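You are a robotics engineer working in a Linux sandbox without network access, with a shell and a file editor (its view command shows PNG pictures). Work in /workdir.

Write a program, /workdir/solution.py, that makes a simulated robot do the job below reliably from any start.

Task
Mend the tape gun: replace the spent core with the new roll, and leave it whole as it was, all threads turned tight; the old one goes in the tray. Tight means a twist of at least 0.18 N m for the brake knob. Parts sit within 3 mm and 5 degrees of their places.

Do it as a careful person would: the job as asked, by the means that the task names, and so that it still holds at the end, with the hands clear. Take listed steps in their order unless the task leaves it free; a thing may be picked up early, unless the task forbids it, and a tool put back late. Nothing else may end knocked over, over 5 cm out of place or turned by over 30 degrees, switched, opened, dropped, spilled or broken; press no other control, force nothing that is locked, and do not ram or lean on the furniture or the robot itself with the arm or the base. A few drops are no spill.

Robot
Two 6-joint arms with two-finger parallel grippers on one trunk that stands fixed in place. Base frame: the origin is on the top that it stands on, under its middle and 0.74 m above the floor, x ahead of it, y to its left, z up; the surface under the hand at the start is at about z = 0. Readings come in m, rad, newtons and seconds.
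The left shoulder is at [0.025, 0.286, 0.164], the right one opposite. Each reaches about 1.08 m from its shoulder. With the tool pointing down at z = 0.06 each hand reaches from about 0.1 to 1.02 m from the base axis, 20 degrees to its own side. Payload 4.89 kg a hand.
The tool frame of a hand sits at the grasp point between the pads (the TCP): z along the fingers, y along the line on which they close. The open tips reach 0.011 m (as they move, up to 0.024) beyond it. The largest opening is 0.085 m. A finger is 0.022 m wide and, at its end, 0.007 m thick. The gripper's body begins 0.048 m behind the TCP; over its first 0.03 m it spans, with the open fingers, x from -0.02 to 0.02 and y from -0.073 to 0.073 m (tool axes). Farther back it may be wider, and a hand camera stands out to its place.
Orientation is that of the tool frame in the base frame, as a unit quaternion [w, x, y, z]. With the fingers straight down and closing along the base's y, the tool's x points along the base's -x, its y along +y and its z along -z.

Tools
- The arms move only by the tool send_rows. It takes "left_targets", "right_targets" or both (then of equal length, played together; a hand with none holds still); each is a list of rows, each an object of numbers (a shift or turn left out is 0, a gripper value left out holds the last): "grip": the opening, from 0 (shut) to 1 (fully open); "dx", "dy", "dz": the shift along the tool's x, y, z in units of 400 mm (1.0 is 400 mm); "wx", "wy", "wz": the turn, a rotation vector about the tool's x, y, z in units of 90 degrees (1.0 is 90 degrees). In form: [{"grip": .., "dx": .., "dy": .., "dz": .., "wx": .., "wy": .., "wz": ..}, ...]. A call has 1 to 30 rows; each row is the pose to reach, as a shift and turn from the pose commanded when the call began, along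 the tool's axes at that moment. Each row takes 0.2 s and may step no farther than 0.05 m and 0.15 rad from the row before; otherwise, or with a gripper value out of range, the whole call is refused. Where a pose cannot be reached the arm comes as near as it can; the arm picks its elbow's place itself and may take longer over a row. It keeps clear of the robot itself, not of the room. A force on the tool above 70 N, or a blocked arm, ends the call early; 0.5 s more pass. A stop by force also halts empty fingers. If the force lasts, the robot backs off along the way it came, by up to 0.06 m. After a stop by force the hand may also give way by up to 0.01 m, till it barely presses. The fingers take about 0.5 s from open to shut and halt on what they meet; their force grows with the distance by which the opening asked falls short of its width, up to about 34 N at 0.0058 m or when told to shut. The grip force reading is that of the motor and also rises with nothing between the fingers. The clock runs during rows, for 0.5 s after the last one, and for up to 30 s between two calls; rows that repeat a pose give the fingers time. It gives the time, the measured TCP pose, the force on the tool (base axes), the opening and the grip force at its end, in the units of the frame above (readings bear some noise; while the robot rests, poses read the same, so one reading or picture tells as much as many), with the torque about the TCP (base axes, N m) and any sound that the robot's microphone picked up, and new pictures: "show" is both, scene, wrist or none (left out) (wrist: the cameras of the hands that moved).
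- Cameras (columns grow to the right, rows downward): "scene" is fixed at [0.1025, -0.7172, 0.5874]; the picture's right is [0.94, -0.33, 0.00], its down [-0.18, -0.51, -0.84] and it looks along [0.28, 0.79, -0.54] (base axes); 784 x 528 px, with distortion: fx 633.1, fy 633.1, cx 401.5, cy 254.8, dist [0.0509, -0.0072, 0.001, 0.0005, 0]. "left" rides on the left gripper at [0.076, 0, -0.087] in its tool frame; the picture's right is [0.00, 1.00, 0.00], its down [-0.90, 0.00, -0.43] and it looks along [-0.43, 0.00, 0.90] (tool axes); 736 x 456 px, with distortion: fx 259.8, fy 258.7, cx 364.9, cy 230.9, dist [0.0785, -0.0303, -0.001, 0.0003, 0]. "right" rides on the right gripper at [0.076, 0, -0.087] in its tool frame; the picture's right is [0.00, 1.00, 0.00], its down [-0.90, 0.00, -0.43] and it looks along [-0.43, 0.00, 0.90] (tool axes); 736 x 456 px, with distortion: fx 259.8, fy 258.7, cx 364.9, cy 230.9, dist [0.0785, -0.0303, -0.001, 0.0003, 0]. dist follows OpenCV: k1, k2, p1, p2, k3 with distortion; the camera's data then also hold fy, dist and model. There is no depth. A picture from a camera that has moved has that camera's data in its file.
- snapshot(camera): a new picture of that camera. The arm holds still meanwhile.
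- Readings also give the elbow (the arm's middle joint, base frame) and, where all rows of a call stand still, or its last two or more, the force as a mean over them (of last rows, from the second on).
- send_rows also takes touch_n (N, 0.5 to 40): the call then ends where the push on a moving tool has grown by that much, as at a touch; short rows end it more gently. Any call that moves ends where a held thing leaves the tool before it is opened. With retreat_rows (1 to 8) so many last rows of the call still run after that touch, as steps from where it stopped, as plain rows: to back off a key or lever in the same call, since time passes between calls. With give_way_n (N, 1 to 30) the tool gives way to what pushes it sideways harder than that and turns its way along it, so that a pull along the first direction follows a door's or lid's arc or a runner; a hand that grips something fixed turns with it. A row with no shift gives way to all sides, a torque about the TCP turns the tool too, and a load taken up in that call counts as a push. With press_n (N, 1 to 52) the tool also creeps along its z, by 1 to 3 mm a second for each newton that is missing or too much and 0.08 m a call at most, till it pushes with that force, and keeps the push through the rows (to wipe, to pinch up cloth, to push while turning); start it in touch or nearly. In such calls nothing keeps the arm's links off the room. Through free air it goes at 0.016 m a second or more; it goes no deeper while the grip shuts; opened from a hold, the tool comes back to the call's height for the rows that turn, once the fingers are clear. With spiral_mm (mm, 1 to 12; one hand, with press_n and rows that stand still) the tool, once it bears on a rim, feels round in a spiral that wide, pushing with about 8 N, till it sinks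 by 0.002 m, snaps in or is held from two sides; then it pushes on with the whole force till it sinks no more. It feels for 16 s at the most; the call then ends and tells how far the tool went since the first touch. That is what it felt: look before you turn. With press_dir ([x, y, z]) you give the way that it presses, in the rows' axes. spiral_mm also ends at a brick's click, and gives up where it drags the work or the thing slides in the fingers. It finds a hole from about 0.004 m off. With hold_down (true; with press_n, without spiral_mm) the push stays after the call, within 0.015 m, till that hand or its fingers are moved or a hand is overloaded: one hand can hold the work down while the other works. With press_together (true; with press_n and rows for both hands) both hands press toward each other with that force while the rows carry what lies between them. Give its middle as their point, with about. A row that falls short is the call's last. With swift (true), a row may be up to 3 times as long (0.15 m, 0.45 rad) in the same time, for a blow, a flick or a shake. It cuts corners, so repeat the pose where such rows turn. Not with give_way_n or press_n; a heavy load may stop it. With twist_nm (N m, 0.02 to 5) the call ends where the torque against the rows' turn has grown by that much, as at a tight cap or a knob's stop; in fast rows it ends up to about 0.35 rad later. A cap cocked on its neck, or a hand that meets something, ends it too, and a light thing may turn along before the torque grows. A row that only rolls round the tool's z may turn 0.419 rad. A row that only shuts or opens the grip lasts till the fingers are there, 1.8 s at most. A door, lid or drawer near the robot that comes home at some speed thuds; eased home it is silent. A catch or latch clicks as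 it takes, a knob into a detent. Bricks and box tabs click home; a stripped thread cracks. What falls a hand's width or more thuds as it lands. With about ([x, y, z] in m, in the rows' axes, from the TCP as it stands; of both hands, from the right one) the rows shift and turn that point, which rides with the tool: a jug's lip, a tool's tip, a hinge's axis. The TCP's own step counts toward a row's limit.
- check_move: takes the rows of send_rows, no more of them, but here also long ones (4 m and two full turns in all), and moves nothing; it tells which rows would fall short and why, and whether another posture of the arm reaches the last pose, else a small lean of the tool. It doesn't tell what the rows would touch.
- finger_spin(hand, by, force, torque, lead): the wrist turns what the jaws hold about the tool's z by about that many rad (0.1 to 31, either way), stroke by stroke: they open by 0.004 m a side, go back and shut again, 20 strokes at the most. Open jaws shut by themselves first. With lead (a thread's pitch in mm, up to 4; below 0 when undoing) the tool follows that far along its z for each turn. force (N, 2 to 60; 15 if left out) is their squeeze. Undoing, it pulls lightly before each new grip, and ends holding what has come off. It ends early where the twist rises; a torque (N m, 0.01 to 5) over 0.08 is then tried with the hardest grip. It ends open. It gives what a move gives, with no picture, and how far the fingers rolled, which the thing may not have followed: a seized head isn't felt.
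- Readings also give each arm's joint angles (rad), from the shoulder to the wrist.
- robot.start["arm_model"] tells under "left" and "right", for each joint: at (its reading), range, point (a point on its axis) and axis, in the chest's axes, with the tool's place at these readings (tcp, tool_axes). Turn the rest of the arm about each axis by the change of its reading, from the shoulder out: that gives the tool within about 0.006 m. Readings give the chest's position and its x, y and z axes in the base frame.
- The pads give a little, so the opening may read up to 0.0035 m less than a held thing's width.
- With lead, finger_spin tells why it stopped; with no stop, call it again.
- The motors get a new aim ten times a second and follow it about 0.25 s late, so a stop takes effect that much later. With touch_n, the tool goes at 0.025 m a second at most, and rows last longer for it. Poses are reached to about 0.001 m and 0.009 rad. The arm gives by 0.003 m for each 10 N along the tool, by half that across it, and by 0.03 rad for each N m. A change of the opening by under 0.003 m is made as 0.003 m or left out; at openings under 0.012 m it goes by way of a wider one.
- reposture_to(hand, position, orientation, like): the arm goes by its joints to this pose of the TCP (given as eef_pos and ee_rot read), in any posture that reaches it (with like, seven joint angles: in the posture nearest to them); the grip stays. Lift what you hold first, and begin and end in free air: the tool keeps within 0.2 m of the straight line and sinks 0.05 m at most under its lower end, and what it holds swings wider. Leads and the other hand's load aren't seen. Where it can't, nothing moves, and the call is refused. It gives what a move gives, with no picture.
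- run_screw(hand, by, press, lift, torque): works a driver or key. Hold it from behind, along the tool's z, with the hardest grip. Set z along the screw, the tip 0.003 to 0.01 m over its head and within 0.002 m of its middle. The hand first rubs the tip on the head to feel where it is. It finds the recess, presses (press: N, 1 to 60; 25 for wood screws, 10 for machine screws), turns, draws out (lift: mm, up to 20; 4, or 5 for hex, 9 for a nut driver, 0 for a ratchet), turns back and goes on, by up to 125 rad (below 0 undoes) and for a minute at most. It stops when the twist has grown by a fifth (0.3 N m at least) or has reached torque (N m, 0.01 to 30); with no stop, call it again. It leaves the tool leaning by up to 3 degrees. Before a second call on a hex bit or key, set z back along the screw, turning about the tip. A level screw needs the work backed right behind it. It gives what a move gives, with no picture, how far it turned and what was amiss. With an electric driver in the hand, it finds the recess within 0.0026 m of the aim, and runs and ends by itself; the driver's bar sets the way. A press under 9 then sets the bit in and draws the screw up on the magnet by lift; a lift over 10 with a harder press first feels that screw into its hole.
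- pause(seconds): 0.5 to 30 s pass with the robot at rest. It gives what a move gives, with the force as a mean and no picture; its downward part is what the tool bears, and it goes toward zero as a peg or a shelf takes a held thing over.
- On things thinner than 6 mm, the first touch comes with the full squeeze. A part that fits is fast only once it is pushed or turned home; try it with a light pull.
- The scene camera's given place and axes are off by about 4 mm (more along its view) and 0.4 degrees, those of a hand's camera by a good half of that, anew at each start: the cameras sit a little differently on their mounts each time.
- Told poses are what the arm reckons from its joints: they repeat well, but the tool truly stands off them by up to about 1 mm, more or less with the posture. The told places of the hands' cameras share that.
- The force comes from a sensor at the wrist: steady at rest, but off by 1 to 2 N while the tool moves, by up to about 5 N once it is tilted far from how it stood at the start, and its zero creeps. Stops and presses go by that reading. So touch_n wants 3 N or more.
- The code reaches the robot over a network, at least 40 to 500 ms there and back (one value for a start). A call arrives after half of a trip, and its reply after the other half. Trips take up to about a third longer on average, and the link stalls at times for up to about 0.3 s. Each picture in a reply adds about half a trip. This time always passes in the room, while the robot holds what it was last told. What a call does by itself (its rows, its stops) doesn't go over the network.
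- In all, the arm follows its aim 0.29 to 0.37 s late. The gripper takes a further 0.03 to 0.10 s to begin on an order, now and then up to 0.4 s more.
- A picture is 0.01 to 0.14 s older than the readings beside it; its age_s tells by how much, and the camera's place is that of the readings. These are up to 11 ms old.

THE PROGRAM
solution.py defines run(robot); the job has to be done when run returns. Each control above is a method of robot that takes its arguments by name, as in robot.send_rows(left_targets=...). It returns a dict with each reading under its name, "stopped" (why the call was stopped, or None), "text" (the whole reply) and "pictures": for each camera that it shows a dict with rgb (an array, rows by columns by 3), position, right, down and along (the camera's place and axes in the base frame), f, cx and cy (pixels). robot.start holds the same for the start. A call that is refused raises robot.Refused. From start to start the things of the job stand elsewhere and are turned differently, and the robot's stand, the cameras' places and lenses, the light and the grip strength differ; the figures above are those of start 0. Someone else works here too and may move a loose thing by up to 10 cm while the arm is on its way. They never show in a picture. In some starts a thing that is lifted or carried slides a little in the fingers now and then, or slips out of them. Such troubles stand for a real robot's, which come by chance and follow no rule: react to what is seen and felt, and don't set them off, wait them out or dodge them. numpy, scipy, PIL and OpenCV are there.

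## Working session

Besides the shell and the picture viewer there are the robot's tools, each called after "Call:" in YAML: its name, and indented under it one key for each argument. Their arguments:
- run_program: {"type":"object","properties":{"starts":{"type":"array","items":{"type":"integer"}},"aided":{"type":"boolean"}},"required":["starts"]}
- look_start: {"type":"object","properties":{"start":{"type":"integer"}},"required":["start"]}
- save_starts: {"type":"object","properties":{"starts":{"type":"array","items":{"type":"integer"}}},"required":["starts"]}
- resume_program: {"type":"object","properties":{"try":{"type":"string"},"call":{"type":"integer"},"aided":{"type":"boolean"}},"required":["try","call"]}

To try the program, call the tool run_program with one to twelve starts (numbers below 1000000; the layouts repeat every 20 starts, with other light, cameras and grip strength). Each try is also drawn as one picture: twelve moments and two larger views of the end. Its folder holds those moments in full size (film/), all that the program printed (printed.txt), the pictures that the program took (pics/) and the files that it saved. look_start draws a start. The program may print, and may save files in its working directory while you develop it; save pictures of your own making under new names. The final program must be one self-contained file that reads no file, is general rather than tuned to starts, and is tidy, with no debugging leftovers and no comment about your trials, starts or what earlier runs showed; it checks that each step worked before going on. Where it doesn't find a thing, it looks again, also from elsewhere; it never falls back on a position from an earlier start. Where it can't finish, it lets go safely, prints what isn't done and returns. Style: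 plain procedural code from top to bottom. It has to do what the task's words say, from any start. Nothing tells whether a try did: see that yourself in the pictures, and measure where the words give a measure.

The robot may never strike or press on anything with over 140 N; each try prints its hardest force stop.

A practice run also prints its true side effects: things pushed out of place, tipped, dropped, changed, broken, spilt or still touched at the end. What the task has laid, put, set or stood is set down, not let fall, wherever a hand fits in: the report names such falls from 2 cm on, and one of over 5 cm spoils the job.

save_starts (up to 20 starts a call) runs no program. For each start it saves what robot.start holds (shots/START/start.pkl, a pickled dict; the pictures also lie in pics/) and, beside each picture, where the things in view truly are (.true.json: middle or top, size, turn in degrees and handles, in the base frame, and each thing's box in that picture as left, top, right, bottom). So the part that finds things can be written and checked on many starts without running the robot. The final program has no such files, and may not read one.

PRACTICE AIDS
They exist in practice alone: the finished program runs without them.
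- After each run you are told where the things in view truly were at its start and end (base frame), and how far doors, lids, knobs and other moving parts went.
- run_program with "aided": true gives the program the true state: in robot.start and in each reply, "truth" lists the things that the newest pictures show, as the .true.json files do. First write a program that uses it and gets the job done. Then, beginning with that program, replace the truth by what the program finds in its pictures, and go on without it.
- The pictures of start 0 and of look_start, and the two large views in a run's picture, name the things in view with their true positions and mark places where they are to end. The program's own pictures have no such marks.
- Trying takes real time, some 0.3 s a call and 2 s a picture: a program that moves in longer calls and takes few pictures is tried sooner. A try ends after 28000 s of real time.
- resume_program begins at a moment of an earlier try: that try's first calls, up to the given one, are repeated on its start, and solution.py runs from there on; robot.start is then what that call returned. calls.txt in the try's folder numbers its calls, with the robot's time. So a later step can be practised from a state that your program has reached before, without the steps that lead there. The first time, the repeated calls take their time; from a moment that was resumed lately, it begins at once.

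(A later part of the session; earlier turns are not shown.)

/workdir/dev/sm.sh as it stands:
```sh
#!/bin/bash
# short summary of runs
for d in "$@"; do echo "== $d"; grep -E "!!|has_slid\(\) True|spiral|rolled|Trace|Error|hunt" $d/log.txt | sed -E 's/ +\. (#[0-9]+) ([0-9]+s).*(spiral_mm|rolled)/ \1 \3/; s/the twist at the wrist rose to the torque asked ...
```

View /workdir/runs/042_start701/film.png

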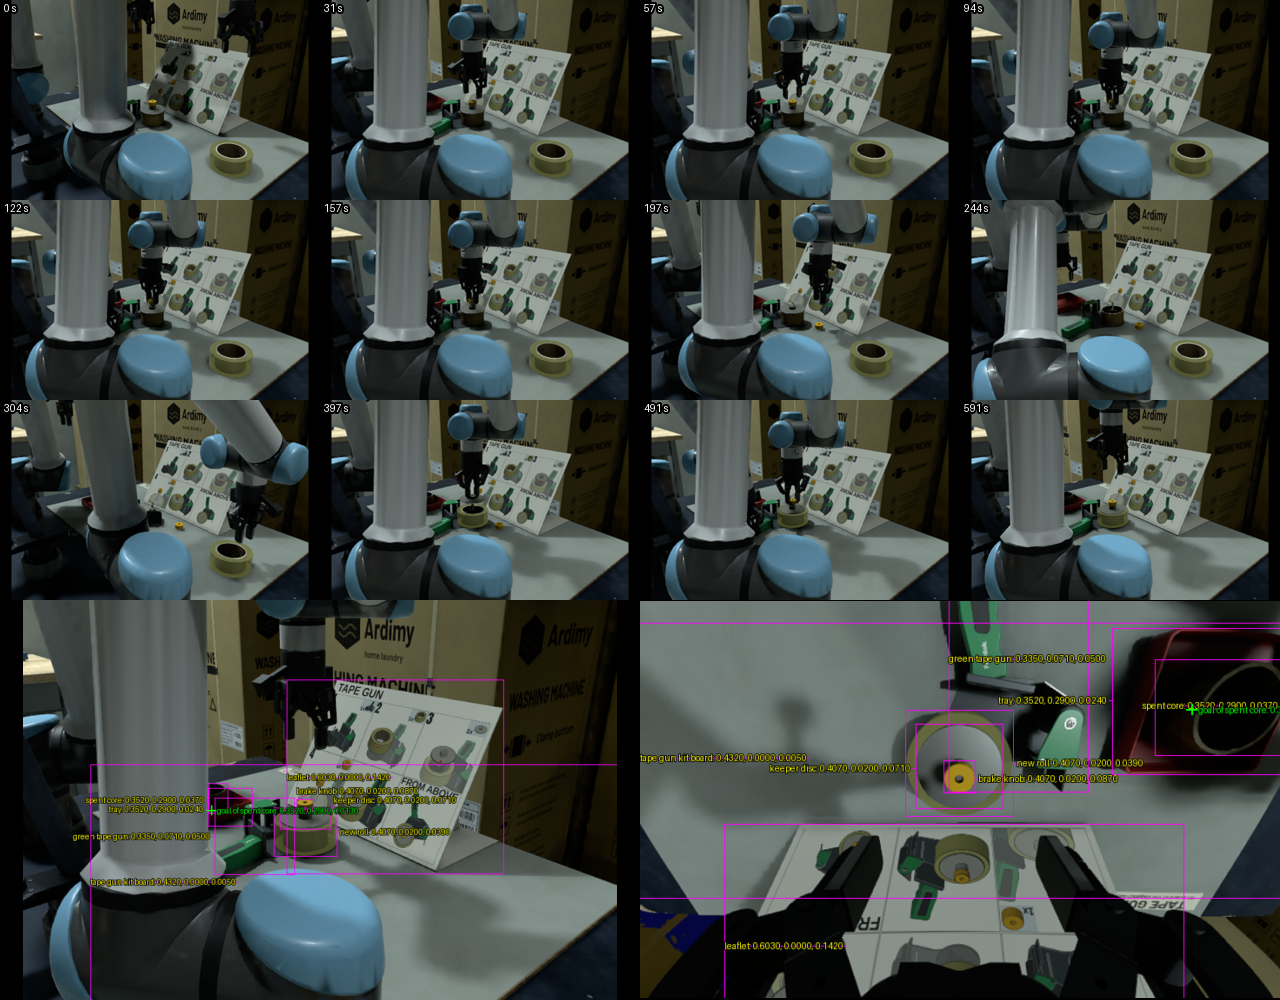

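```bash
cd /workdir; grep -v -E "near\(\)" runs/042_start701/log.txt | sed -n '/pick(roll)/,/put_on(disc)/p' | cut -c1-190 | head -70; echo; grep -v -E "near\(\)" runs/042_start711/log.txt | tail -62 | cut -c1-200
```

```text
 > pick(roll)
  = roomiest(roll) [446.0 -344.5 63.0] [80.5 -0.0 0.0] 0.0 
  . #186 300s r [444.7 -344.8 135.8] [80.2 -0.1 0.2] F[0.2 0.4 0.0] T[-0.05 0.04 0.00] w34.3  
  . #187 301s r [444.5 -344.7 99.4] [80.1 -0.1 0.3] F[0.2 -0.4 0.8] T[0.07 0.03 0.01] w34.3  
  . #188 snap v029
  . #189 302s r [444.4 -344.7 99.4] [80.1 -0.1 0.3] F[-0.1 -0.3 0.3] T[0.04 -0.01 0.01] w34.3  
  . #190 304s r [446.2 -344.8 98.1] [80.6 0.2 0.1] F[0.0 -0.1 1.1] T[0.02 -0.01 0.00] w34.3  
  . #191 305s r [446.2 -344.8 98.1] [80.6 0.2 0.1] F[-0.3 -0.3 0.9] T[0.06 -0.04 0.00] w34.3  
  = load() -0.94 lift () 
  . #192 308s r [446.2 -344.8 62.8] [80.6 -0.0 -0.3] F[-0.2 -0.3 0.1] T[0.06 -0.04 0.01] w34.3 {'touch_n': 5} 
  . #193 309s r [446.2 -344.8 63.0] [80.6 -0.0 -0.3] F[-0.1 0.3 2.4] T[0.03 0.26 -0.06] w21.3  
 > slip_on(roll)
  = roomiest(roll) [452.2 5.2 69.3] [70.5 0.0 -0.0] 0 
  . #195 311s r [446.0 -344.7 189.6] [80.6 -0.0 -0.5] F[0.1 0.1 -1.8] T[-0.01 -0.09 -0.02] w22.1  
  . #196 314s r [450.4 5.4 189.9] [70.7 0.0 -0.0] F[-0.5 -0.9 -2.0] T[0.12 -0.18 0.00] w22.1  
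  . #197 315s r [450.6 4.7 162.6] [70.7 0.0 -0.0] F[-0.4 -0.4 -1.5] T[0.04 -0.17 0.01] w22.1  
  . #198 snap v030
  = search() roll [407.3 27.7 117.5] h70.7 t9.2 q0.30  
  = search() roll [409.3 16.8 111.3] h69.5 t13.5 q0.76  
!! Trying to put the new roll on: the roll hangs by the very fingertips.
> back_off()
 = free_spot() [396.9 -188.8 9.0] 
 > set_down()
  = roomiest(roll) [446.6 -207.9 73.6] [70.5 8.6 10.5] 0 
  . #200 318s r [450.3 4.4 217.5] [70.7 -0.2 0.0] F[0.1 -0.2 -2.4] T[0.02 -0.08 -0.02] w22.1  
  . #201 320s r [445.3 -208.6 217.3] [70.7 8.4 10.2] F[-0.4 0.3 -2.7] T[-0.06 -0.16 -0.02] w21.6  
  . #202 322s r [445.9 -208.5 125.0] [70.7 8.5 10.4] F[-0.4 -0.6 -2.2] T[0.07 -0.18 -0.03] w21.6  
  . #203 324s r [445.7 -208.2 81.7] [70.7 8.6 10.3] F[-0.4 0.3 -1.5] T[-0.09 -0.21 -0.01] w21.6 {'touch_n': 4} 
  . #204 326s r [445.8 -208.0 74.9] [70.7 8.5 10.4] F[-0.3 0.0 -1.4] T[-0.05 -0.19 -0.01] w21.6 {'touch_n': 4} stopped in row 6 (right hand): TOUCH; the commanded pose now lies on the row's 
  . #205 327s r [445.9 -208.0 75.0] [70.8 8.6 10.3] F[-0.4 0.2 0.8] T[-0.02 -0.09 -0.01] w34.1  
  . #206 329s r [445.5 -207.9 109.4] [70.8 8.6 10.3] F[-0.6 -0.1 0.2] T[0.04 -0.10 -0.04] w34.1  
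 . #207 330s r [445.6 -207.9 109.5] [70.7 8.6 10.3] F[-0.3 0.2 0.1] T[0.00 -0.06 -0.02] w46.0  
 . #208 331s r [445.8 -208.4 220.7] [70.7 8.5 10.3] F[-0.7 -0.6 -0.2] T[0.11 -0.10 -0.06] w46.0  
> put_on(roll)
 > confirm(roll)
  . #209 333s r [396.2 -189.6 134.9] [80.0 0.1 -0.1] F[-0.1 -0.4 0.4] T[0.08 -0.01 0.01] w68.1  
  . #210 snap v031
  . #211 335s r [396.7 -189.2 134.9] [0.0 -0.1 -0.2] F[-0.3 -0.1 0.0] T[0.03 -0.05 0.00] w68.1  
  . #212 snap v032
  = measure(roll) [397.4 -189.4 32.9] h70.0 t0.4 q0.82  
 > lay_out(roll)
 . #213 338s r [407.2 21.6 134.7] [0.1 -0.2 -0.2] F[0.3 -0.3 0.5] T[0.06 0.02 -0.01] w68.1  
 . #214 snap v033
 . #215 340s r [407.3 21.4 134.7] [80.0 -0.2 0.0] F[-0.5 -0.6 0.8] T[0.09 -0.07 0.00] w68.1  
 . #216 snap v034
 = search() gun with knob [406.3 20.5 0.0] h80.4 t0.0 q0.32  
 = search() gun with disc [407.2 20.7 0.0] h80.3 t0.0 q0.38  
 = search() gun with core [406.7 21.4 -0.0] h80.7 t0.0 q0.35  
 = search() gun bare [406.6 21.4 -0.0] h80.8 t0.0 q0.56  
 = stands_at(gun) True [406.6 21.4 -0.0] h80.8 t0.0 
 > pick(roll)
  = roomiest(roll) [444.9 -197.0 63.0] [80.8 -0.0 0.0] 0.0 
  . #218 343s r [444.8 -196.8 134.8] [80.9 -0.2 0.0] F[0.0 0.3 0.8] T[-0.04 0.00 0.01] w34.1  
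  . #219 344s r [445.5 -197.3 97.9] [80.9 -0.2 0.0] F[-0.5 -0.7 0.4] T[0.11 -0.07 0.02] w34.1  
  . #220 snap v035
  . #221 346s r [445.5 -197.3 98.0] [80.9 -0.1 -0.1] F[-0.3 -0.6 0.7] T[0.11 -0.05 0.01] w34.1  
  . #222 347s r [444.5 -196.5 97.9] [80.9 -0.1 -0.1] F[-0.1 -0.7 0.5] T[0.10 -0.02 0.00] w34.1  
  . #223 349s r [444.5 -196.6 97.9] [80.9 -0.1 -0.1] F[0.0 -0.7 0.3] T[0.11 -0.02 -0.01] w34.1  
  = load() -0.44 lift () 
  . #224 351s r [444.6 -197.1 63.2] [80.9 -0.2 0.0] F[-0.1 -0.5 0.8] T[0.10 -0.02 0.01] w34.1 {'touch_n': 5} 
  . #225 352s r [444.5 -197.1 63.4] [80.9 -0.1 -0.1] F[-1.4 -0.1 2.3] T[-0.01 -0.08 -0.01] w20.8  
 > slip_on(roll)
  = roomiest(roll) [453.9 13.8 69.7] [80.8 0.0 -0.0] 0 
  . #227 355s r [444.5 -196.7 191.2] [80.9 -0.2 -0.1] F[-0.3 0.5 -2.2] T[-0.06 -0.14 -0.02] w20.8  
  . #228 357s r [454.0 13.7 190.8] [80.9 0.2 -0.0] F[-0.5 -0.4 -1.9] T[0.05 -0.21 -0.01] w20.8  
  . #229 358s r [454.0 13.5 162.8] [80.9 0.2 -0.0] F[0.1 -0.2 -2.0] T[0.04 -0.10 0.00] w20.8  
  . #230 snap v036
  = search() roll [406.9 21.1 133.4] h80.9 t0.3 q0.72  
  = has_slid() False expected [406.6 21.2 132.6] h0.1 t0.2 
  . #231 360s r [454.1 13.6 126.0] [80.9 0.2 -0.0] F[0.1 -0.3 -1.9] T[0.04 -0.11 0.01] w20.8  

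 . #282 434s r [407.8 19.5 111.6] [-105.0 0.1 0.1] F[-1.6 3.7 2.9] T[-0.18 -0.02 0.01] w29.5 {'press_n': 3, 'twist_nm': 0.12} 
 . #283 436s r [408.0 18.5 110.2] [-105.0 0.2 0.1] F[-1.0 0.8 0.7] T[-0.11 -0.13 -0.01] w41.6  
 . #284 439s r [407.6 18.9 110.3] [183.0 -0.0 0.1] F[-0.5 1.4 0.3] T[-0.18 -0.09 0.00] w41.6  
 . #285 440s r [406.4 19.5 110.4] [182.9 0.1 0.1] F[-0.2 1.4 -0.1] T[-0.20 -0.04 -0.01] w41.6  
 . #286 442s r [407.9 19.0 110.2] [183.3 -0.3 -0.1] F[-0.1 1.9 0.1] T[-0.27 -0.04 -0.03] w41.6  
 . #287 442s r [407.9 19.0 112.2] [183.3 -0.3 -0.1] F[-0.5 1.0 -0.9] T[-0.13 -0.08 -0.03] w41.6 {'touch_n': 8} 
 . #288 444s r [407.9 19.3 112.5] [183.3 -0.2 -0.1] F[-0.5 2.6 0.3] T[-0.11 -0.10 -0.02] w29.5  
 . #289 447s r [407.6 19.2 111.3] [-104.9 -0.1 0.1] F[-2.7 3.1 -0.1] T[0.00 -0.17 0.01] w29.5 {'press_n': 3, 'twist_nm': 0.12} 
 . #290 448s r [407.9 19.2 110.3] [-104.9 -0.4 -0.0] F[-0.8 1.1 0.0] T[-0.14 -0.11 0.00] w41.6  
 . #291 452s r [407.6 19.2 110.5] [183.2 -0.1 -0.1] F[-1.0 0.7 0.0] T[-0.08 -0.13 -0.01] w41.6  
 . #292 453s r [407.6 19.2 110.5] [183.0 -0.1 -0.1] F[-1.1 0.8 -0.1] T[-0.10 -0.16 -0.02] w41.6  
 . #293 454s r [407.6 19.2 110.5] [183.0 -0.1 -0.1] F[-0.9 0.7 0.1] T[-0.08 -0.13 -0.02] w41.6 {'touch_n': 8} 
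 . #294 456s r [407.2 19.1 111.2] [183.1 0.1 0.0] F[-0.8 1.5 -0.2] T[-0.14 -0.10 0.01] w29.5  
 . #295 460s r [407.4 19.2 110.0] [-105.0 0.0 0.2] F[-0.9 -0.1 3.9] T[-0.06 -0.06 0.01] w29.5 {'press_n': 3, 'twist_nm': 0.12} 
 . #296 461s r [407.3 19.2 108.7] [-105.1 0.0 0.2] F[-1.1 0.6 -0.3] T[-0.06 -0.16 0.00] w41.6  
 . #297 465s r [407.3 19.0 108.4] [183.2 -0.1 0.1] F[-1.1 1.1 -0.1] T[-0.15 -0.15 -0.01] w41.6  
 . #298 466s r [407.4 19.0 108.4] [183.0 -0.1 0.1] F[-1.1 1.1 -0.4] T[-0.15 -0.14 -0.01] w41.6  
 . #299 467s r [407.9 18.1 109.5] [183.0 -0.1 0.1] F[-0.5 1.4 -0.4] T[-0.20 -0.06 -0.02] w41.6 {'touch_n': 8} 
 . #300 468s r [407.6 18.4 109.9] [183.0 0.1 -0.2] F[1.8 1.9 -0.2] T[0.01 -0.10 -0.02] w29.5  
 . #301 472s r [407.6 18.8 108.8] [-105.0 0.3 0.0] F[0.2 4.4 2.9] T[-0.15 -0.12 0.02] w29.5 {'press_n': 3, 'twist_nm': 0.12} 
 . #302 473s r [407.5 18.8 108.7] [-105.2 0.1 0.1] F[-0.9 0.8 -0.3] T[-0.12 -0.14 -0.01] w41.2  
 . #303 477s r [407.5 18.4 107.6] [183.4 0.2 -0.2] F[-1.0 0.2 -0.7] T[-0.02 -0.14 -0.02] w41.6  
 . #304 478s r [407.5 18.3 107.6] [183.3 0.2 -0.2] F[-0.9 0.5 -0.8] T[-0.07 -0.13 -0.02] w41.6  
 . #305 479s r [407.0 19.4 108.6] [183.3 -0.5 0.1] F[-1.0 0.8 -1.1] T[-0.12 -0.14 -0.03] w41.2  
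 . #306 480s r [407.1 19.4 108.6] [183.3 -0.3 0.1] F[-1.2 0.8 -1.2] T[-0.13 -0.17 -0.02] w41.2 {'touch_n': 8} 
 . #307 481s r [407.1 19.4 108.7] [183.3 -0.5 0.1] F[-0.8 1.7 -1.0] T[-0.23 -0.15 -0.01] w29.5  
 . #308 485s r [407.2 19.3 107.8] [-105.0 -0.1 0.1] F[-0.9 0.6 2.9] T[-0.09 -0.04 -0.01] w29.3 {'press_n': 3, 'twist_nm': 0.12} 
 . #309 486s r [407.0 19.4 106.5] [-105.1 -0.1 0.1] F[-0.1 1.1 -0.3] T[-0.14 -0.03 -0.01] w41.2  
 . #310 490s r [407.0 19.5 106.4] [183.4 -0.2 -0.2] F[-1.0 1.0 -0.1] T[-0.14 -0.14 -0.03] w41.2  
 . #311 491s r [407.6 18.5 106.5] [183.2 -0.3 -0.2] F[-1.1 0.5 0.3] T[-0.07 -0.15 -0.02] w41.2  
 . #312 492s r [407.4 18.6 107.9] [183.2 -0.3 -0.2] F[-1.5 0.4 0.1] T[-0.05 -0.21 -0.02] w41.2 {'touch_n': 8} 
 . #313 494s r [407.4 18.8 108.3] [183.2 -0.2 -0.2] F[-0.7 1.2 1.1] T[0.05 -0.02 0.02] w29.3  
 . #314 497s r [407.3 19.2 107.6] [-104.8 0.1 -0.1] F[-0.5 1.8 2.4] T[-0.27 -0.18 0.01] w29.3 {'press_n': 3, 'twist_nm': 0.12} 
 . #315 498s r [407.1 19.1 107.1] [-105.0 0.1 -0.1] F[-0.6 1.4 0.2] T[-0.19 -0.06 -0.01] w41.2  
 . #316 502s r [406.9 19.0 106.7] [183.4 -0.1 -0.1] F[-0.4 0.7 -0.9] T[-0.09 -0.07 -0.01] w41.2  
 . #317 503s r [406.9 19.0 106.7] [183.2 -0.1 -0.1] F[-0.5 0.5 -1.2] T[-0.06 -0.07 -0.01] w41.2  
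 . #318 504s r [406.9 19.0 106.7] [183.2 -0.1 -0.1] F[-0.1 0.7 -0.6] T[-0.09 -0.01 -0.01] w41.2 {'touch_n': 8} 
 . #319 505s r [406.9 19.1 107.0] [183.2 0.0 -0.1] F[-0.1 1.0 1.3] T[-0.09 -0.05 -0.01] w29.3  
 . #320 508s r [407.0 19.0 106.5] [45.6 -0.1 -0.2] F[-0.9 1.4 0.2] T[-0.09 -0.18 -0.17] w28.8 {'press_n': 3, 'twist_nm': 0.12} stopped in row 9 (right hand): the torque grew by the amount asked; the c
 . #321 509s r [406.9 19.0 106.4] [47.2 -0.1 -0.0] F[-1.0 1.0 0.0] T[-0.12 -0.16 -0.01] w40.7  
 . #322 512s r [407.0 19.2 106.3] [110.1 -0.0 -0.0] F[-0.3 1.6 0.1] T[-0.24 -0.05 -0.03] w40.7  
 . #323 538s r [406.7 17.4 106.2] [67.8 0.0 -0.0] F[-0.6 0.7 -0.6] T[-0.09 -0.10 0.00] w44.8 {'hand': 'right', 'by': 4.0, 'force': 20, 'torque': 0.38, 'lead': 1.25} fingers rolled: 3.84 | strokes: 4 |
 > confirm(knob)
  . #324 539s r [406.4 17.3 135.3] [67.8 0.2 -0.0] F[-0.2 1.2 -0.3] T[-0.17 -0.01 -0.02] w44.8  
  . #325 541s r [406.8 18.7 135.2] [80.0 0.0 -0.0] F[-0.7 0.8 -0.4] T[-0.10 -0.09 -0.02] w68.0  
  . #326 snap v049
  . #327 543s r [406.8 18.6 135.1] [0.0 0.0 -0.1] F[-0.5 0.7 -0.5] T[-0.10 -0.07 -0.01] w68.0  
  . #328 snap v050
  = measure(knob) [407.7 18.9 87.4] h-0.0 t2.3 q0.82  
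  = search() gun with knob [408.1 19.0 0.0] h81.1 t0.0 q0.75  
  = search() gun with disc [408.1 18.9 0.0] h81.1 t0.0 q0.65  
  = search() gun with core [427.7 26.8 -0.0] h92.7 t0.0 q0.25  
  = search() gun bare [409.3 20.7 0.0] h81.8 t0.0 q0.28  
  = stands_at(gun) True [408.1 19.0 0.0] h81.1 t0.0 
 . #329 545s l [240.6 33.1 43.6] [11.1 2.0 -12.0] F[1.2 -1.2 -0.2] T[0.14 0.02 -0.06] w36.8 {'touch_n': 10} 
 . #330 546s l [240.6 33.1 43.6] [11.1 2.0 -11.9] F[0.7 -0.2 -0.3] T[0.04 0.09 0.03] w64.4  
 . #331 547s l [220.2 34.6 163.6] [11.0 1.8 -12.0] F[1.0 -0.2 -0.6] T[0.06 0.13 0.03] w64.4  
 . #332 552s l [360.5 620.9 340.3] [-0.3 -0.5 -0.2] F[0.3 -0.1 -0.5] T[0.03 0.06 0.01] w64.4  
> back_off()
 . #333 553s r [406.9 18.7 135.1] [0.1 0.0 -0.1] F[-0.1 0.6 -0.9] T[-0.09 -0.02 -0.01] w79.9  
 . #334 554s r [407.1 19.0 220.1] [0.1 0.0 -0.1] F[-0.4 1.2 -0.4] T[-0.16 -0.03 -0.02] w79.9  
!! The tape gun is reloaded.
```

Call:
run_program:
  starts: [700,702,703,704,705,706,718,719,1021,1023,1033,1037]

```text
start 700: the program ran to its end; ended at 566 s after 331 calls; force stops 0; side effects: none; picture: runs/043_start700/film.png
truly, at the start (base frame, m): new roll middle [0.256, -0.267, 0.033], turned 105.0 degrees; keeper disc middle [0.407, -0.03, 0.071], turned 80.0 degrees; brake knob middle [0.407, -0.03, 0.087], turned 80.0 degrees; spent core middle [0.407, -0.03, 0.04], turned 80.0 degrees; reload scrap top [0.352, 0.24, 0.013], turned -90.0 degrees; leaflet middle [0.603, -0.05, 0.142], turned -90.0 degrees; tape gun kit board middle [0.432, -0.05, 0.005], turned -90.0 degrees; tray middle [0.352, 0.24, 0.024], turned -90.0 degrees; green tape gun middle [0.335, 0.021, 0.05], turned 80.0 degrees
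truly, at the end (base frame, m): new roll middle [0.407, -0.029, 0.039], turned 104.0 degrees; keeper disc middle [0.407, -0.03, 0.071], turned 81.0 degrees; brake knob middle [0.406, -0.029, 0.087], turned -138.0 degrees; spent core middle [0.352, 0.24, 0.037], turned 81.0 degrees; reload scrap top [0.352, 0.24, 0.013], turned -90.0 degrees; green tape gun middle [0.334, 0.022, 0.05], turned 81.0 degrees; tape gun kit board middle [0.432, -0.05, 0.005], turned -90.0 degrees; leaflet middle [0.603, -0.05, 0.142], turned -90.0 degrees; tray middle [0.352, 0.24, 0.024], turned -90.0 degrees
The tape gun is reloaded.

start 702: the program ran to its end; ended at 578 s after 335 calls; force stops 0; side effects: none; picture: runs/043_start702/film.png
truly, at the start (base frame, m): new roll middle [0.307, -0.195, 0.033], turned -44.0 degrees; keeper disc middle [0.407, 0.02, 0.071], turned 80.0 degrees; brake knob middle [0.407, 0.02, 0.087], turned 80.0 degrees; spent core middle [0.407, 0.02, 0.04], turned 80.0 degrees; reload scrap top [0.352, 0.29, 0.013], turned -90.0 degrees; leaflet middle [0.603, 0.0, 0.142], turned -90.0 degrees; tray middle [0.352, 0.29, 0.024], turned -90.0 degrees; tape gun kit board middle [0.432, 0.0, 0.005], turned -90.0 degrees; green tape gun middle [0.335, 0.071, 0.05], turned 80.0 degrees
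truly, at the end (base frame, m): new roll middle [0.407, 0.02, 0.04], turned -46.0 degrees; keeper disc middle [0.407, 0.02, 0.071], turned 79.0 degrees; brake knob middle [0.408, 0.02, 0.087], turned -142.0 degrees; spent core middle [0.352, 0.289, 0.037], turned 81.0 degrees; reload scrap top [0.352, 0.29, 0.013], turned -90.0 degrees; green tape gun middle [0.336, 0.071, 0.05], turned 80.0 degrees; tape gun kit board middle [0.432, 0.0, 0.005], turned -90.0 degrees; leaflet middle [0.603, 0.0, 0.142], turned -90.0 degrees; tray middle [0.352, 0.29, 0.024], turned -90.0 degrees
The tape gun is reloaded.

start 703: the program ran to its end; ended at 735 s after 384 calls; force stops 0; side effects: none; picture: runs/043_start703/film.png
truly, at the start (base frame, m): new roll middle [0.283, -0.262, 0.033], turned -110.0 degrees; keeper disc middle [0.407, 0.02, 0.071], turned 80.0 degrees; brake knob middle [0.407, 0.02, 0.087], turned 80.0 degrees; spent core middle [0.407, 0.02, 0.04], turned 80.0 degrees; reload scrap top [0.352, 0.29, 0.013], turned -90.0 degrees; leaflet middle [0.603, 0.0, 0.142], turned -90.0 degrees; tray middle [0.352, 0.29, 0.024], turned -90.0 degrees; green tape gun middle [0.335, 0.071, 0.05], turned 80.0 degrees; tape gun kit board middle [0.432, 0.0, 0.005], turned -90.0 degrees
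truly, at the end (base frame, m): new roll middle [0.407, 0.019, 0.04], turned -109.0 degrees; keeper disc middle [0.407, 0.019, 0.071], turned 81.0 degrees; brake knob middle [0.407, 0.02, 0.087], turned -135.0 degrees; spent core middle [0.352, 0.288, 0.037], turned 83.0 degrees; reload scrap top [0.352, 0.29, 0.013], turned -90.0 degrees; green tape gun middle [0.334, 0.071, 0.05], turned 81.0 degrees; tape gun kit board middle [0.432, 0.0, 0.005], turned -90.0 degrees; leaflet middle [0.603, 0.0, 0.142], turned -90.0 degrees; tray middle [0.352, 0.29, 0.024], turned -90.0 degrees
Trying to put the new roll on: the roll is no longer where it was.
The tape gun is reloaded.

start 704: the program ran to its end; ended at 632 s after 333 calls; force stops 0; side effects: none; picture: runs/043_start704/film.png
truly, at the start (base frame, m): new roll middle [0.419, -0.304, 0.033], turned -142.0 degrees; keeper disc middle [0.407, 0.02, 0.071], turned 80.0 degrees; brake knob middle [0.407, 0.02, 0.087], turned 80.0 degrees; spent core middle [0.407, 0.02, 0.04], turned 80.0 degrees; reload scrap top [0.352, 0.29, 0.013], turned -90.0 degrees; leaflet middle [0.603, 0.0, 0.142], turned -90.0 degrees; tray middle [0.352, 0.29, 0.024], turned -90.0 degrees; green tape gun middle [0.335, 0.071, 0.05], turned 80.0 degrees; tape gun kit board middle [0.432, 0.0, 0.005], turned -90.0 degrees
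truly, at the end (base frame, m): new roll middle [0.408, 0.02, 0.04], turned -142.0 degrees; keeper disc middle [0.407, 0.02, 0.071], turned 81.0 degrees; brake knob middle [0.407, 0.021, 0.087], turned -133.0 degrees; spent core middle [0.353, 0.289, 0.037], turned 81.0 degrees; reload scrap top [0.352, 0.29, 0.013], turned -90.0 degrees; green tape gun middle [0.335, 0.071, 0.05], turned 81.0 degrees; tape gun kit board middle [0.432, 0.0, 0.005], turned -90.0 degrees; leaflet middle [0.603, 0.0, 0.142], turned -90.0 degrees; tray middle [0.352, 0.29, 0.024], turned -90.0 degrees
The tape gun is reloaded.

start 705: the program ran to its end; ended at 617 s after 339 calls; force stops 0; side effects: none; picture: runs/043_start705/film.png
truly, at the start (base frame, m): new roll middle [0.412, -0.159, 0.033], turned -145.0 degrees; keeper disc middle [0.407, 0.02, 0.071], turned 80.0 degrees; brake knob middle [0.407, 0.02, 0.087], turned 80.0 degrees; spent core middle [0.407, 0.02, 0.04], turned 80.0 degrees; reload scrap top [0.352, 0.29, 0.013], turned -90.0 degrees; leaflet middle [0.603, 0.0, 0.142], turned -90.0 degrees; tray middle [0.352, 0.29, 0.024], turned -90.0 degrees; tape gun kit board middle [0.432, 0.0, 0.005], turned -90.0 degrees; green tape gun middle [0.335, 0.071, 0.05], turned 80.0 degrees
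truly, at the end (base frame, m): new roll middle [0.407, 0.02, 0.039], turned -145.0 degrees; keeper disc middle [0.407, 0.02, 0.071], turned 85.0 degrees; brake knob middle [0.407, 0.021, 0.087], turned -141.0 degrees; spent core middle [0.353, 0.289, 0.037], turned 82.0 degrees; reload scrap top [0.352, 0.29, 0.013], turned -90.0 degrees; green tape gun middle [0.334, 0.071, 0.05], turned 81.0 degrees; tape gun kit board middle [0.432, 0.0, 0.005], turned -90.0 degrees; leaflet middle [0.603, 0.0, 0.142], turned -90.0 degrees; tray middle [0.352, 0.29, 0.024], turned -90.0 degrees
The tape gun is reloaded.

start 706: the program ran to its end; ended at 633 s after 366 calls; force stops 0; side effects: none; picture: runs/043_start706/film.png
truly, at the start (base frame, m): new roll middle [0.391, -0.269, 0.033], turned -81.0 degrees; keeper disc middle [0.407, 0.02, 0.071], turned 80.0 degrees; brake knob middle [0.407, 0.02, 0.087], turned 80.0 degrees; spent core middle [0.407, 0.02, 0.04], turned 80.0 degrees; reload scrap top [0.352, 0.29, 0.013], turned -90.0 degrees; leaflet middle [0.603, 0.0, 0.142], turned -90.0 degrees; tray middle [0.352, 0.29, 0.024], turned -90.0 degrees; green tape gun middle [0.335, 0.071, 0.05], turned 80.0 degrees; tape gun kit board middle [0.432, 0.0, 0.005], turned -90.0 degrees
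truly, at the end (base frame, m): new roll middle [0.407, 0.02, 0.039], turned -82.0 degrees; keeper disc middle [0.407, 0.02, 0.071], turned 80.0 degrees; brake knob middle [0.407, 0.02, 0.087], turned -163.0 degrees; spent core middle [0.352, 0.288, 0.037], turned 82.0 degrees; reload scrap top [0.352, 0.29, 0.013], turned -90.0 degrees; green tape gun middle [0.334, 0.071, 0.05], turned 81.0 degrees; tape gun kit board middle [0.432, 0.0, 0.005], turned -90.0 degrees; leaflet middle [0.603, 0.0, 0.142], turned -90.0 degrees; tray middle [0.352, 0.29, 0.024], turned -90.0 degrees
Trying to put the new roll on: the roll is no longer where it was.
The tape gun is reloaded.

start 718: the program ran to its end; ended at 670 s after 373 calls; force stops 0; side effects: none; picture: runs/043_start718/film.png
truly, at the start (base frame, m): new roll middle [0.372, -0.28, 0.033], turned -40.0 degrees; keeper disc middle [0.407, -0.08, 0.071], turned 80.0 degrees; brake knob middle [0.407, -0.08, 0.087], turned 80.0 degrees; spent core middle [0.407, -0.08, 0.04], turned 80.0 degrees; reload scrap top [0.352, 0.19, 0.013], turned -90.0 degrees; leaflet middle [0.603, -0.1, 0.142], turned -90.0 degrees; tray middle [0.352, 0.19, 0.024], turned -90.0 degrees; tape gun kit board middle [0.432, -0.1, 0.005], turned -90.0 degrees
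truly, at the end (base frame, m): new roll middle [0.407, -0.08, 0.039], turned -40.0 degrees; keeper disc middle [0.407, -0.081, 0.071], turned 80.0 degrees; brake knob middle [0.407, -0.08, 0.087], turned -91.0 degrees; spent core middle [0.352, 0.19, 0.037], turned 82.0 degrees; reload scrap top [0.352, 0.19, 0.013], turned -90.0 degrees; green tape gun middle [0.335, -0.03, 0.05], turned 81.0 degrees; tape gun kit board middle [0.432, -0.1, 0.005], turned -90.0 degrees; leaflet middle [0.603, -0.1, 0.142], turned -90.0 degrees; tray middle [0.352, 0.19, 0.024], turned -90.0 degrees
Trying to screw the knob back tight: the knob is no longer where it was.
The tape gun is reloaded.

start 719: the program ran to its end; ended at 647 s after 343 calls; force stops 0; side effects: none; picture: runs/043_start719/film.png
truly, at the start (base frame, m): new roll middle [0.27, -0.325, 0.033], turned -11.0 degrees; keeper disc middle [0.407, -0.03, 0.071], turned 80.0 degrees; brake knob middle [0.407, -0.03, 0.087], turned 80.0 degrees; spent core middle [0.407, -0.03, 0.04], turned 80.0 degrees; reload scrap top [0.352, 0.24, 0.013], turned -90.0 degrees; leaflet middle [0.603, -0.05, 0.142], turned -90.0 degrees; tray middle [0.352, 0.24, 0.024], turned -90.0 degrees; green tape gun middle [0.335, 0.022, 0.05], turned 80.0 degrees; tape gun kit board middle [0.432, -0.05, 0.005], turned -90.0 degrees
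truly, at the end (base frame, m): new roll middle [0.407, -0.031, 0.039], turned -11.0 degrees; keeper disc middle [0.407, -0.029, 0.071], turned 81.0 degrees; brake knob middle [0.407, -0.03, 0.087], turned 88.0 degrees; spent core middle [0.352, 0.239, 0.037], turned 80.0 degrees; reload scrap top [0.352, 0.24, 0.013], turned -90.0 degrees; green tape gun middle [0.334, 0.02, 0.05], turned 81.0 degrees; tape gun kit board middle [0.432, -0.05, 0.005], turned -90.0 degrees; leaflet middle [0.603, -0.05, 0.142], turned -90.0 degrees; tray middle [0.352, 0.24, 0.024], turned -90.0 degrees
The tape gun is reloaded.

start 1021: the program ran to its end; ended at 556 s after 343 calls; force stops 0; side effects: none; picture: runs/043_start1021/film.png
truly, at the start (base frame, m): new roll middle [0.399, -0.337, 0.033], turned 24.0 degrees; keeper disc middle [0.407, 0.02, 0.071], turned 80.0 degrees; brake knob middle [0.407, 0.02, 0.087], turned 80.0 degrees; spent core middle [0.407, 0.02, 0.04], turned 80.0 degrees; reload scrap top [0.352, 0.29, 0.013], turned -90.0 degrees; leaflet middle [0.603, 0.0, 0.142], turned -90.0 degrees; tape gun kit board middle [0.432, 0.0, 0.005], turned -90.0 degrees; tray middle [0.352, 0.29, 0.024], turned -90.0 degrees
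truly, at the end (base frame, m): new roll middle [0.407, 0.02, 0.04], turned 23.0 degrees; keeper disc middle [0.407, 0.02, 0.071], turned 81.0 degrees; brake knob middle [0.407, 0.021, 0.087], turned 85.0 degrees; spent core middle [0.353, 0.291, 0.037], turned 80.0 degrees; reload scrap top [0.352, 0.29, 0.013], turned -90.0 degrees; green tape gun middle [0.334, 0.071, 0.05], turned 81.0 degrees; tape gun kit board middle [0.432, 0.0, 0.005], turned -90.0 degrees; leaflet middle [0.603, 0.0, 0.142], turned -90.0 degrees; tray middle [0.352, 0.29, 0.024], turned -90.0 degrees
The tape gun is reloaded.

start 1023: the program ran to its end; ended at 727 s after 411 calls; force stops 0; side effects: none; picture: runs/043_start1023/film.png
truly, at the start (base frame, m): new roll middle [0.283, -0.262, 0.033], turned -110.0 degrees; keeper disc middle [0.407, 0.02, 0.071], turned 80.0 degrees; brake knob middle [0.407, 0.02, 0.087], turned 80.0 degrees; spent core middle [0.407, 0.02, 0.04], turned 80.0 degrees; reload scrap top [0.352, 0.29, 0.013], turned -90.0 degrees; leaflet middle [0.603, 0.0, 0.142], turned -90.0 degrees; tray middle [0.352, 0.29, 0.024], turned -90.0 degrees; green tape gun middle [0.335, 0.071, 0.05], turned 80.0 degrees; tape gun kit board middle [0.432, 0.0, 0.005], turned -90.0 degrees
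truly, at the end (base frame, m): new roll middle [0.407, 0.021, 0.04], turned -119.0 degrees; keeper disc middle [0.407, 0.021, 0.071], turned 78.0 degrees; brake knob middle [0.407, 0.022, 0.087], turned 179.0 degrees; spent core middle [0.351, 0.29, 0.037], turned 79.0 degrees; reload scrap top [0.352, 0.29, 0.013], turned -90.0 degrees; green tape gun middle [0.335, 0.072, 0.05], turned 81.0 degrees; tape gun kit board middle [0.432, 0.0, 0.005], turned -90.0 degrees; leaflet middle [0.603, 0.0, 0.142], turned -90.0 degrees; tray middle [0.352, 0.29, 0.024], turned -90.0 degrees
Trying to put the spent core in the tray: the core slipped out of the fingers.
Trying to put the new roll on: the roll slipped out of the fingers.
The tape gun is reloaded.

start 1033: the program ran to its end; ended at 520 s after 329 calls; force stops 0; side effects: none; picture: runs/043_start1033/film.png
truly, at the start (base frame, m): new roll middle [0.369, -0.239, 0.033], turned 74.0 degrees; keeper disc middle [0.407, -0.08, 0.071], turned 80.0 degrees; brake knob middle [0.407, -0.08, 0.087], turned 80.0 degrees; spent core middle [0.407, -0.08, 0.04], turned 80.0 degrees; reload scrap top [0.352, 0.19, 0.013], turned -90.0 degrees; leaflet middle [0.603, -0.1, 0.142], turned -90.0 degrees; tray middle [0.352, 0.19, 0.024], turned -90.0 degrees; tape gun kit board middle [0.432, -0.1, 0.005], turned -90.0 degrees; green tape gun middle [0.335, -0.029, 0.05], turned 80.0 degrees
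truly, at the end (base frame, m): new roll middle [0.407, -0.08, 0.04], turned 73.0 degrees; keeper disc middle [0.407, -0.081, 0.071], turned 80.0 degrees; brake knob middle [0.407, -0.08, 0.087], turned -127.0 degrees; spent core middle [0.353, 0.189, 0.037], turned 81.0 degrees; reload scrap top [0.352, 0.19, 0.013], turned -90.0 degrees; green tape gun middle [0.334, -0.029, 0.05], turned 81.0 degrees; tape gun kit board middle [0.432, -0.1, 0.005], turned -90.0 degrees; leaflet middle [0.603, -0.1, 0.142], turned -90.0 degrees; tray middle [0.352, 0.19, 0.024], turned -90.0 degrees
The tape gun is reloaded.

start 1037: the program ran to its end; ended at 625 s after 356 calls; force stops 0; side effects: none; picture: runs/043_start1037/film.png
truly, at the start (base frame, m): new roll middle [0.286, -0.321, 0.033], turned -41.0 degrees; keeper disc middle [0.407, 0.02, 0.071], turned 80.0 degrees; brake knob middle [0.407, 0.02, 0.087], turned 80.0 degrees; spent core middle [0.407, 0.02, 0.04], turned 80.0 degrees; reload scrap top [0.352, 0.29, 0.013], turned -90.0 degrees; leaflet middle [0.603, 0.0, 0.142], turned -90.0 degrees; tray middle [0.352, 0.29, 0.024], turned -90.0 degrees; tape gun kit board middle [0.432, 0.0, 0.005], turned -90.0 degrees; green tape gun middle [0.335, 0.071, 0.05], turned 80.0 degrees
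truly, at the end (base frame, m): new roll middle [0.407, 0.021, 0.039], turned -47.0 degrees; keeper disc middle [0.407, 0.021, 0.071], turned 79.0 degrees; brake knob middle [0.407, 0.021, 0.087], turned 143.0 degrees; spent core middle [0.352, 0.291, 0.037], turned 80.0 degrees; reload scrap top [0.352, 0.29, 0.013], turned -90.0 degrees; green tape gun middle [0.335, 0.071, 0.05], turned 81.0 degrees; tape gun kit board middle [0.432, 0.0, 0.005], turned -90.0 degrees; leaflet middle [0.603, 0.0, 0.142], turned -90.0 degrees; tray middle [0.352, 0.29, 0.024], turned -90.0 degrees
Trying to put the new roll on: the roll is no longer where it was.
The tape gun is reloaded.
```

```bash
cd /workdir; dev/sm.sh runs/043_*; for s in 719 1021 1037; do echo == $s; grep -v -E "near\(\)|search\(\)" runs/043_start$s/log.txt | sed -n '/start_knob/,$p' | grep -E "press_n|rolled|measure|!!|>" | cut -c1-210; done
```

```text
== runs/043_start1021
 #332 rolled: 0.14 | strokes: 2 | stopped: OK
!! The tape gun is reloaded.
== runs/043_start1023
!! Trying to put the spent core in the tray: the core slipped out of the fingers.
 > hunt(core)
!! Trying to put the new roll on: the roll slipped out of the fingers.
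 > hunt(roll)
 #400 rolled: 0.716 | strokes: 2 | stopped: OK
!! The tape gun is reloaded.
== runs/043_start1033
 #318 rolled: 0.698 | strokes: 2 | stopped: OK
!! The tape gun is reloaded.
== runs/043_start1037
!! Trying to put the new roll on: the roll is no longer where it was.
 > hunt(roll)
 #345 rolled: 3.857 | strokes: 5 | stopped: OK
!! The tape gun is reloaded.
== runs/043_start700
 #320 rolled: 0.471 | strokes: 2 | stopped: OK
!! The tape gun is reloaded.
== runs/043_start702
 #324 rolled: 0.611 | strokes: 2 | stopped: OK
!! The tape gun is reloaded.
== runs/043_start703
!! Trying to put the new roll on: the roll is no longer where it was.
 > hunt(roll)
 #373 rolled: 1.03 | strokes: 2 | stopped: OK
!! The tape gun is reloaded.
== runs/043_start704
 #322 rolled: 0.122 | strokes: 2 | stopped: OK
!! The tape gun is reloaded.
== runs/043_start705
 #328 rolled: 0.611 | strokes: 2 | stopped: OK
!! The tape gun is reloaded.
== runs/043_start706
!! Trying to put the new roll on: the roll is no longer where it was.
 > hunt(roll)
  = has_slid() True expected [411.6 19.1 133.4] h-0.4 t0.6 
 #355 rolled: 0.803 | strokes: 2 | stopped: OK
!! The tape gun is reloaded.
== runs/043_start718
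!! Trying to screw the knob back tight: the knob is no longer where it was.
 > hunt(knob)
 #362 rolled: 1.012 | strokes: 2 | stopped: OK
!! The tape gun is reloaded.
== runs/043_start719
  = has_slid() True expected [407.8 -28.5 131.7] h-9.7 t0.2 
 #332 rolled: 0.698 | strokes: 2 | stopped: OK
!! The tape gun is reloaded.
== 719
 > start_knob()
  > lay_out(knob)
  > pick(knob)
  . #268 481s r [408.8 -30.0 113.4] [-105.4 0.2 0.3] F[-4.2 1.1 2.4] T[0.05 0.00 0.03] w28.8 {'press_n': 4, 'twist_nm': 0.12} heard: thud
 > confirm(knob)
  = measure(knob) [408.9 -30.6 94.9] h174.1 t3.0 q0.80  
 . #281 506s r [408.7 -30.3 112.7] [-105.3 0.4 0.3] F[-3.2 2.7 2.9] T[-0.03 0.08 0.01] w28.8 {'press_n': 3, 'twist_nm': 0.12} 
 . #288 521s r [408.7 -30.3 112.6] [-105.2 0.1 -0.1] F[-1.2 2.2 0.0] T[0.13 0.00 0.01] w28.8 {'press_n': 3, 'twist_nm': 0.12} 
 . #294 535s r [409.1 -30.0 110.6] [-105.2 0.2 -0.1] F[-1.0 3.2 2.1] T[0.02 0.00 0.00] w28.8 {'press_n': 3, 'twist_nm': 0.12} 
 . #301 550s r [408.6 -30.0 110.3] [-105.1 0.0 -0.0] F[-3.0 1.0 3.0] T[0.03 -0.04 0.01] w28.3 {'press_n': 3, 'twist_nm': 0.12} 
 . #308 566s r [408.9 -30.2 109.0] [-105.0 0.1 0.1] F[0.0 2.5 3.0] T[0.00 -0.04 -0.01] w28.3 {'press_n': 3, 'twist_nm': 0.12} 
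 . #315 581s r [409.2 -29.8 108.3] [-105.1 0.3 -0.0] F[-0.8 3.5 2.1] T[0.01 0.01 0.02] w28.3 {'press_n': 3, 'twist_nm': 0.12} 
 . #322 596s r [408.3 -29.5 107.5] [-105.5 0.3 0.0] F[-2.7 3.6 2.4] T[0.18 -0.25 0.02] w28.3 {'press_n': 3, 'twist_nm': 0.12} 
 . #329 608s r [409.1 -30.5 107.4] [162.1 0.1 -0.2] F[0.4 0.5 0.3] T[0.14 -0.01 -0.13] w28.3 {'press_n': 3, 'twist_nm': 0.12} stopped in row 3 (right hand): the torque grew by the amount asked; the commanded po
 . #332 628s r [407.7 -30.2 106.0] [88.5 -0.2 -0.1] F[-0.2 -0.3 -0.3] T[0.07 -0.03 -0.01] w44.9 {'hand': 'right', 'by': 4.0, 'force': 20, 'torque': 0.38, 'lead': 1.25} fingers rolled: 0.698 | strokes: 2 | stopp
 > confirm(knob)
  = measure(knob) [408.4 -29.9 86.5] h-0.0 t1.4 q0.74  
> back_off()
!! The tape gun is reloaded.
== 1021
 > start_knob()
  > lay_out(knob)
  > pick(knob)
  . #269 415s r [406.6 19.7 113.4] [-105.1 0.2 -0.0] F[-4.7 -2.1 5.2] T[0.08 0.02 0.02] w29.5 {'press_n': 4, 'twist_nm': 0.12} 
 > confirm(knob)
  = measure(knob) [407.0 20.5 94.6] h174.6 t3.3 q0.87  
 . #282 437s r [406.8 20.9 112.7] [-105.2 0.2 -0.0] F[-1.2 -0.3 1.5] T[0.05 -0.11 0.03] w29.1 {'press_n': 3, 'twist_nm': 0.12} 
 . #289 450s r [406.6 20.0 112.2] [-104.8 -0.2 0.0] F[-0.6 -0.4 2.9] T[0.03 -0.09 0.03] w29.1 {'press_n': 3, 'twist_nm': 0.12} 
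 . #296 463s r [407.1 20.9 111.3] [-105.2 0.2 -0.0] F[-0.2 0.3 1.9] T[0.02 -0.11 0.04] w29.1 {'press_n': 3, 'twist_nm': 0.12} 
 . #302 475s r [406.9 20.9 109.2] [-104.8 -0.0 -0.2] F[-0.2 -0.5 1.1] T[0.12 -0.08 0.03] w29.1 {'press_n': 3, 'twist_nm': 0.12} 
 . #308 487s r [406.9 20.6 108.2] [-105.0 0.3 -0.0] F[-0.1 1.9 3.3] T[0.06 -0.13 0.02] w29.1 {'press_n': 3, 'twist_nm': 0.12} 
 . #314 499s r [407.1 21.0 107.3] [-105.3 0.3 -0.4] F[-4.5 0.5 3.2] T[0.04 -0.09 0.03] w28.8 {'press_n': 3, 'twist_nm': 0.12} 
 . #321 512s r [406.8 20.1 107.0] [-105.0 -0.1 0.1] F[0.3 -0.4 1.8] T[0.13 0.03 0.02] w28.8 {'press_n': 3, 'twist_nm': 0.12} 
 . #328 522s r [407.2 20.7 106.5] [152.7 -0.1 0.0] F[-0.7 1.3 1.7] T[-0.03 -0.07 -0.13] w28.8 {'press_n': 3, 'twist_nm': 0.12} stopped in row 4 (right hand): the torque grew by the amount asked; the commanded p
 . #332 540s r [406.7 20.7 105.5] [81.2 -0.2 0.1] F[-0.8 -0.4 1.4] T[0.07 -0.10 0.00] w44.0 {'hand': 'right', 'by': 4.0, 'force': 20, 'torque': 0.38, 'lead': 1.25} fingers rolled: 0.14 | strokes: 2 | stopped: t
 > confirm(knob)
  = measure(knob) [406.9 21.2 87.4] h-0.0 t2.6 q0.84  
> back_off()
!! The tape gun is reloaded.
== 1037
 > start_knob()
  > lay_out(knob)
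  > pick(knob)
  . #290 467s r [407.4 20.4 113.2] [-105.2 -0.1 0.2] F[-3.0 -3.1 4.1] T[0.10 0.08 0.03] w29.7 {'press_n': 4, 'twist_nm': 0.12} 
 > confirm(knob)
  = measure(knob) [407.4 21.5 94.5] h174.7 t3.6 q0.79  
 . #303 490s r [407.7 21.4 112.6] [-105.3 0.0 0.2] F[0.1 1.6 2.5] T[0.16 0.16 0.00] w29.7 {'press_n': 3, 'twist_nm': 0.12} 
 . #309 502s r [407.4 21.5 112.0] [-105.0 0.0 -0.0] F[1.0 -0.3 2.4] T[0.16 0.10 0.03] w29.7 {'press_n': 3, 'twist_nm': 0.12} 
 . #315 515s r [407.2 21.0 110.4] [-105.0 0.0 -0.0] F[-0.4 -1.7 3.7] T[0.13 -0.01 0.02] w29.7 {'press_n': 3, 'twist_nm': 0.12} 
 . #322 528s r [407.1 21.6 109.7] [-105.0 -0.2 -0.1] F[0.4 -1.4 1.6] T[0.09 0.23 0.03] w29.7 {'press_n': 3, 'twist_nm': 0.12} 
 . #329 542s r [407.4 22.0 109.2] [-105.0 0.0 -0.3] F[0.8 -0.2 0.9] T[0.10 0.05 0.01] w29.7 {'press_n': 3, 'twist_nm': 0.12} 
 . #336 556s r [407.3 21.4 108.2] [-105.1 0.0 0.3] F[0.2 -0.6 3.6] T[0.00 0.03 0.03] w29.7 {'press_n': 3, 'twist_nm': 0.12} 
 . #342 567s r [407.5 21.3 106.5] [-59.3 -0.2 -0.1] F[1.0 -0.1 1.2] T[0.11 0.05 -0.18] w28.3 {'press_n': 3, 'twist_nm': 0.12} stopped in row 15 (right hand): the torque grew by the amount asked; the commanded p
 . #345 609s r [407.1 20.6 106.1] [70.3 -0.3 0.2] F[0.4 -0.8 -0.1] T[0.12 0.06 -0.02] w44.9 {'hand': 'right', 'by': 4.0, 'force': 20, 'torque': 0.38, 'lead': 1.25} fingers rolled: 3.857 | strokes: 5 | stopped: 
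 > confirm(knob)
  = measure(knob) [407.4 21.6 87.6] h-0.0 t2.8 q0.78  
> back_off()
!! The tape gun is reloaded.
```

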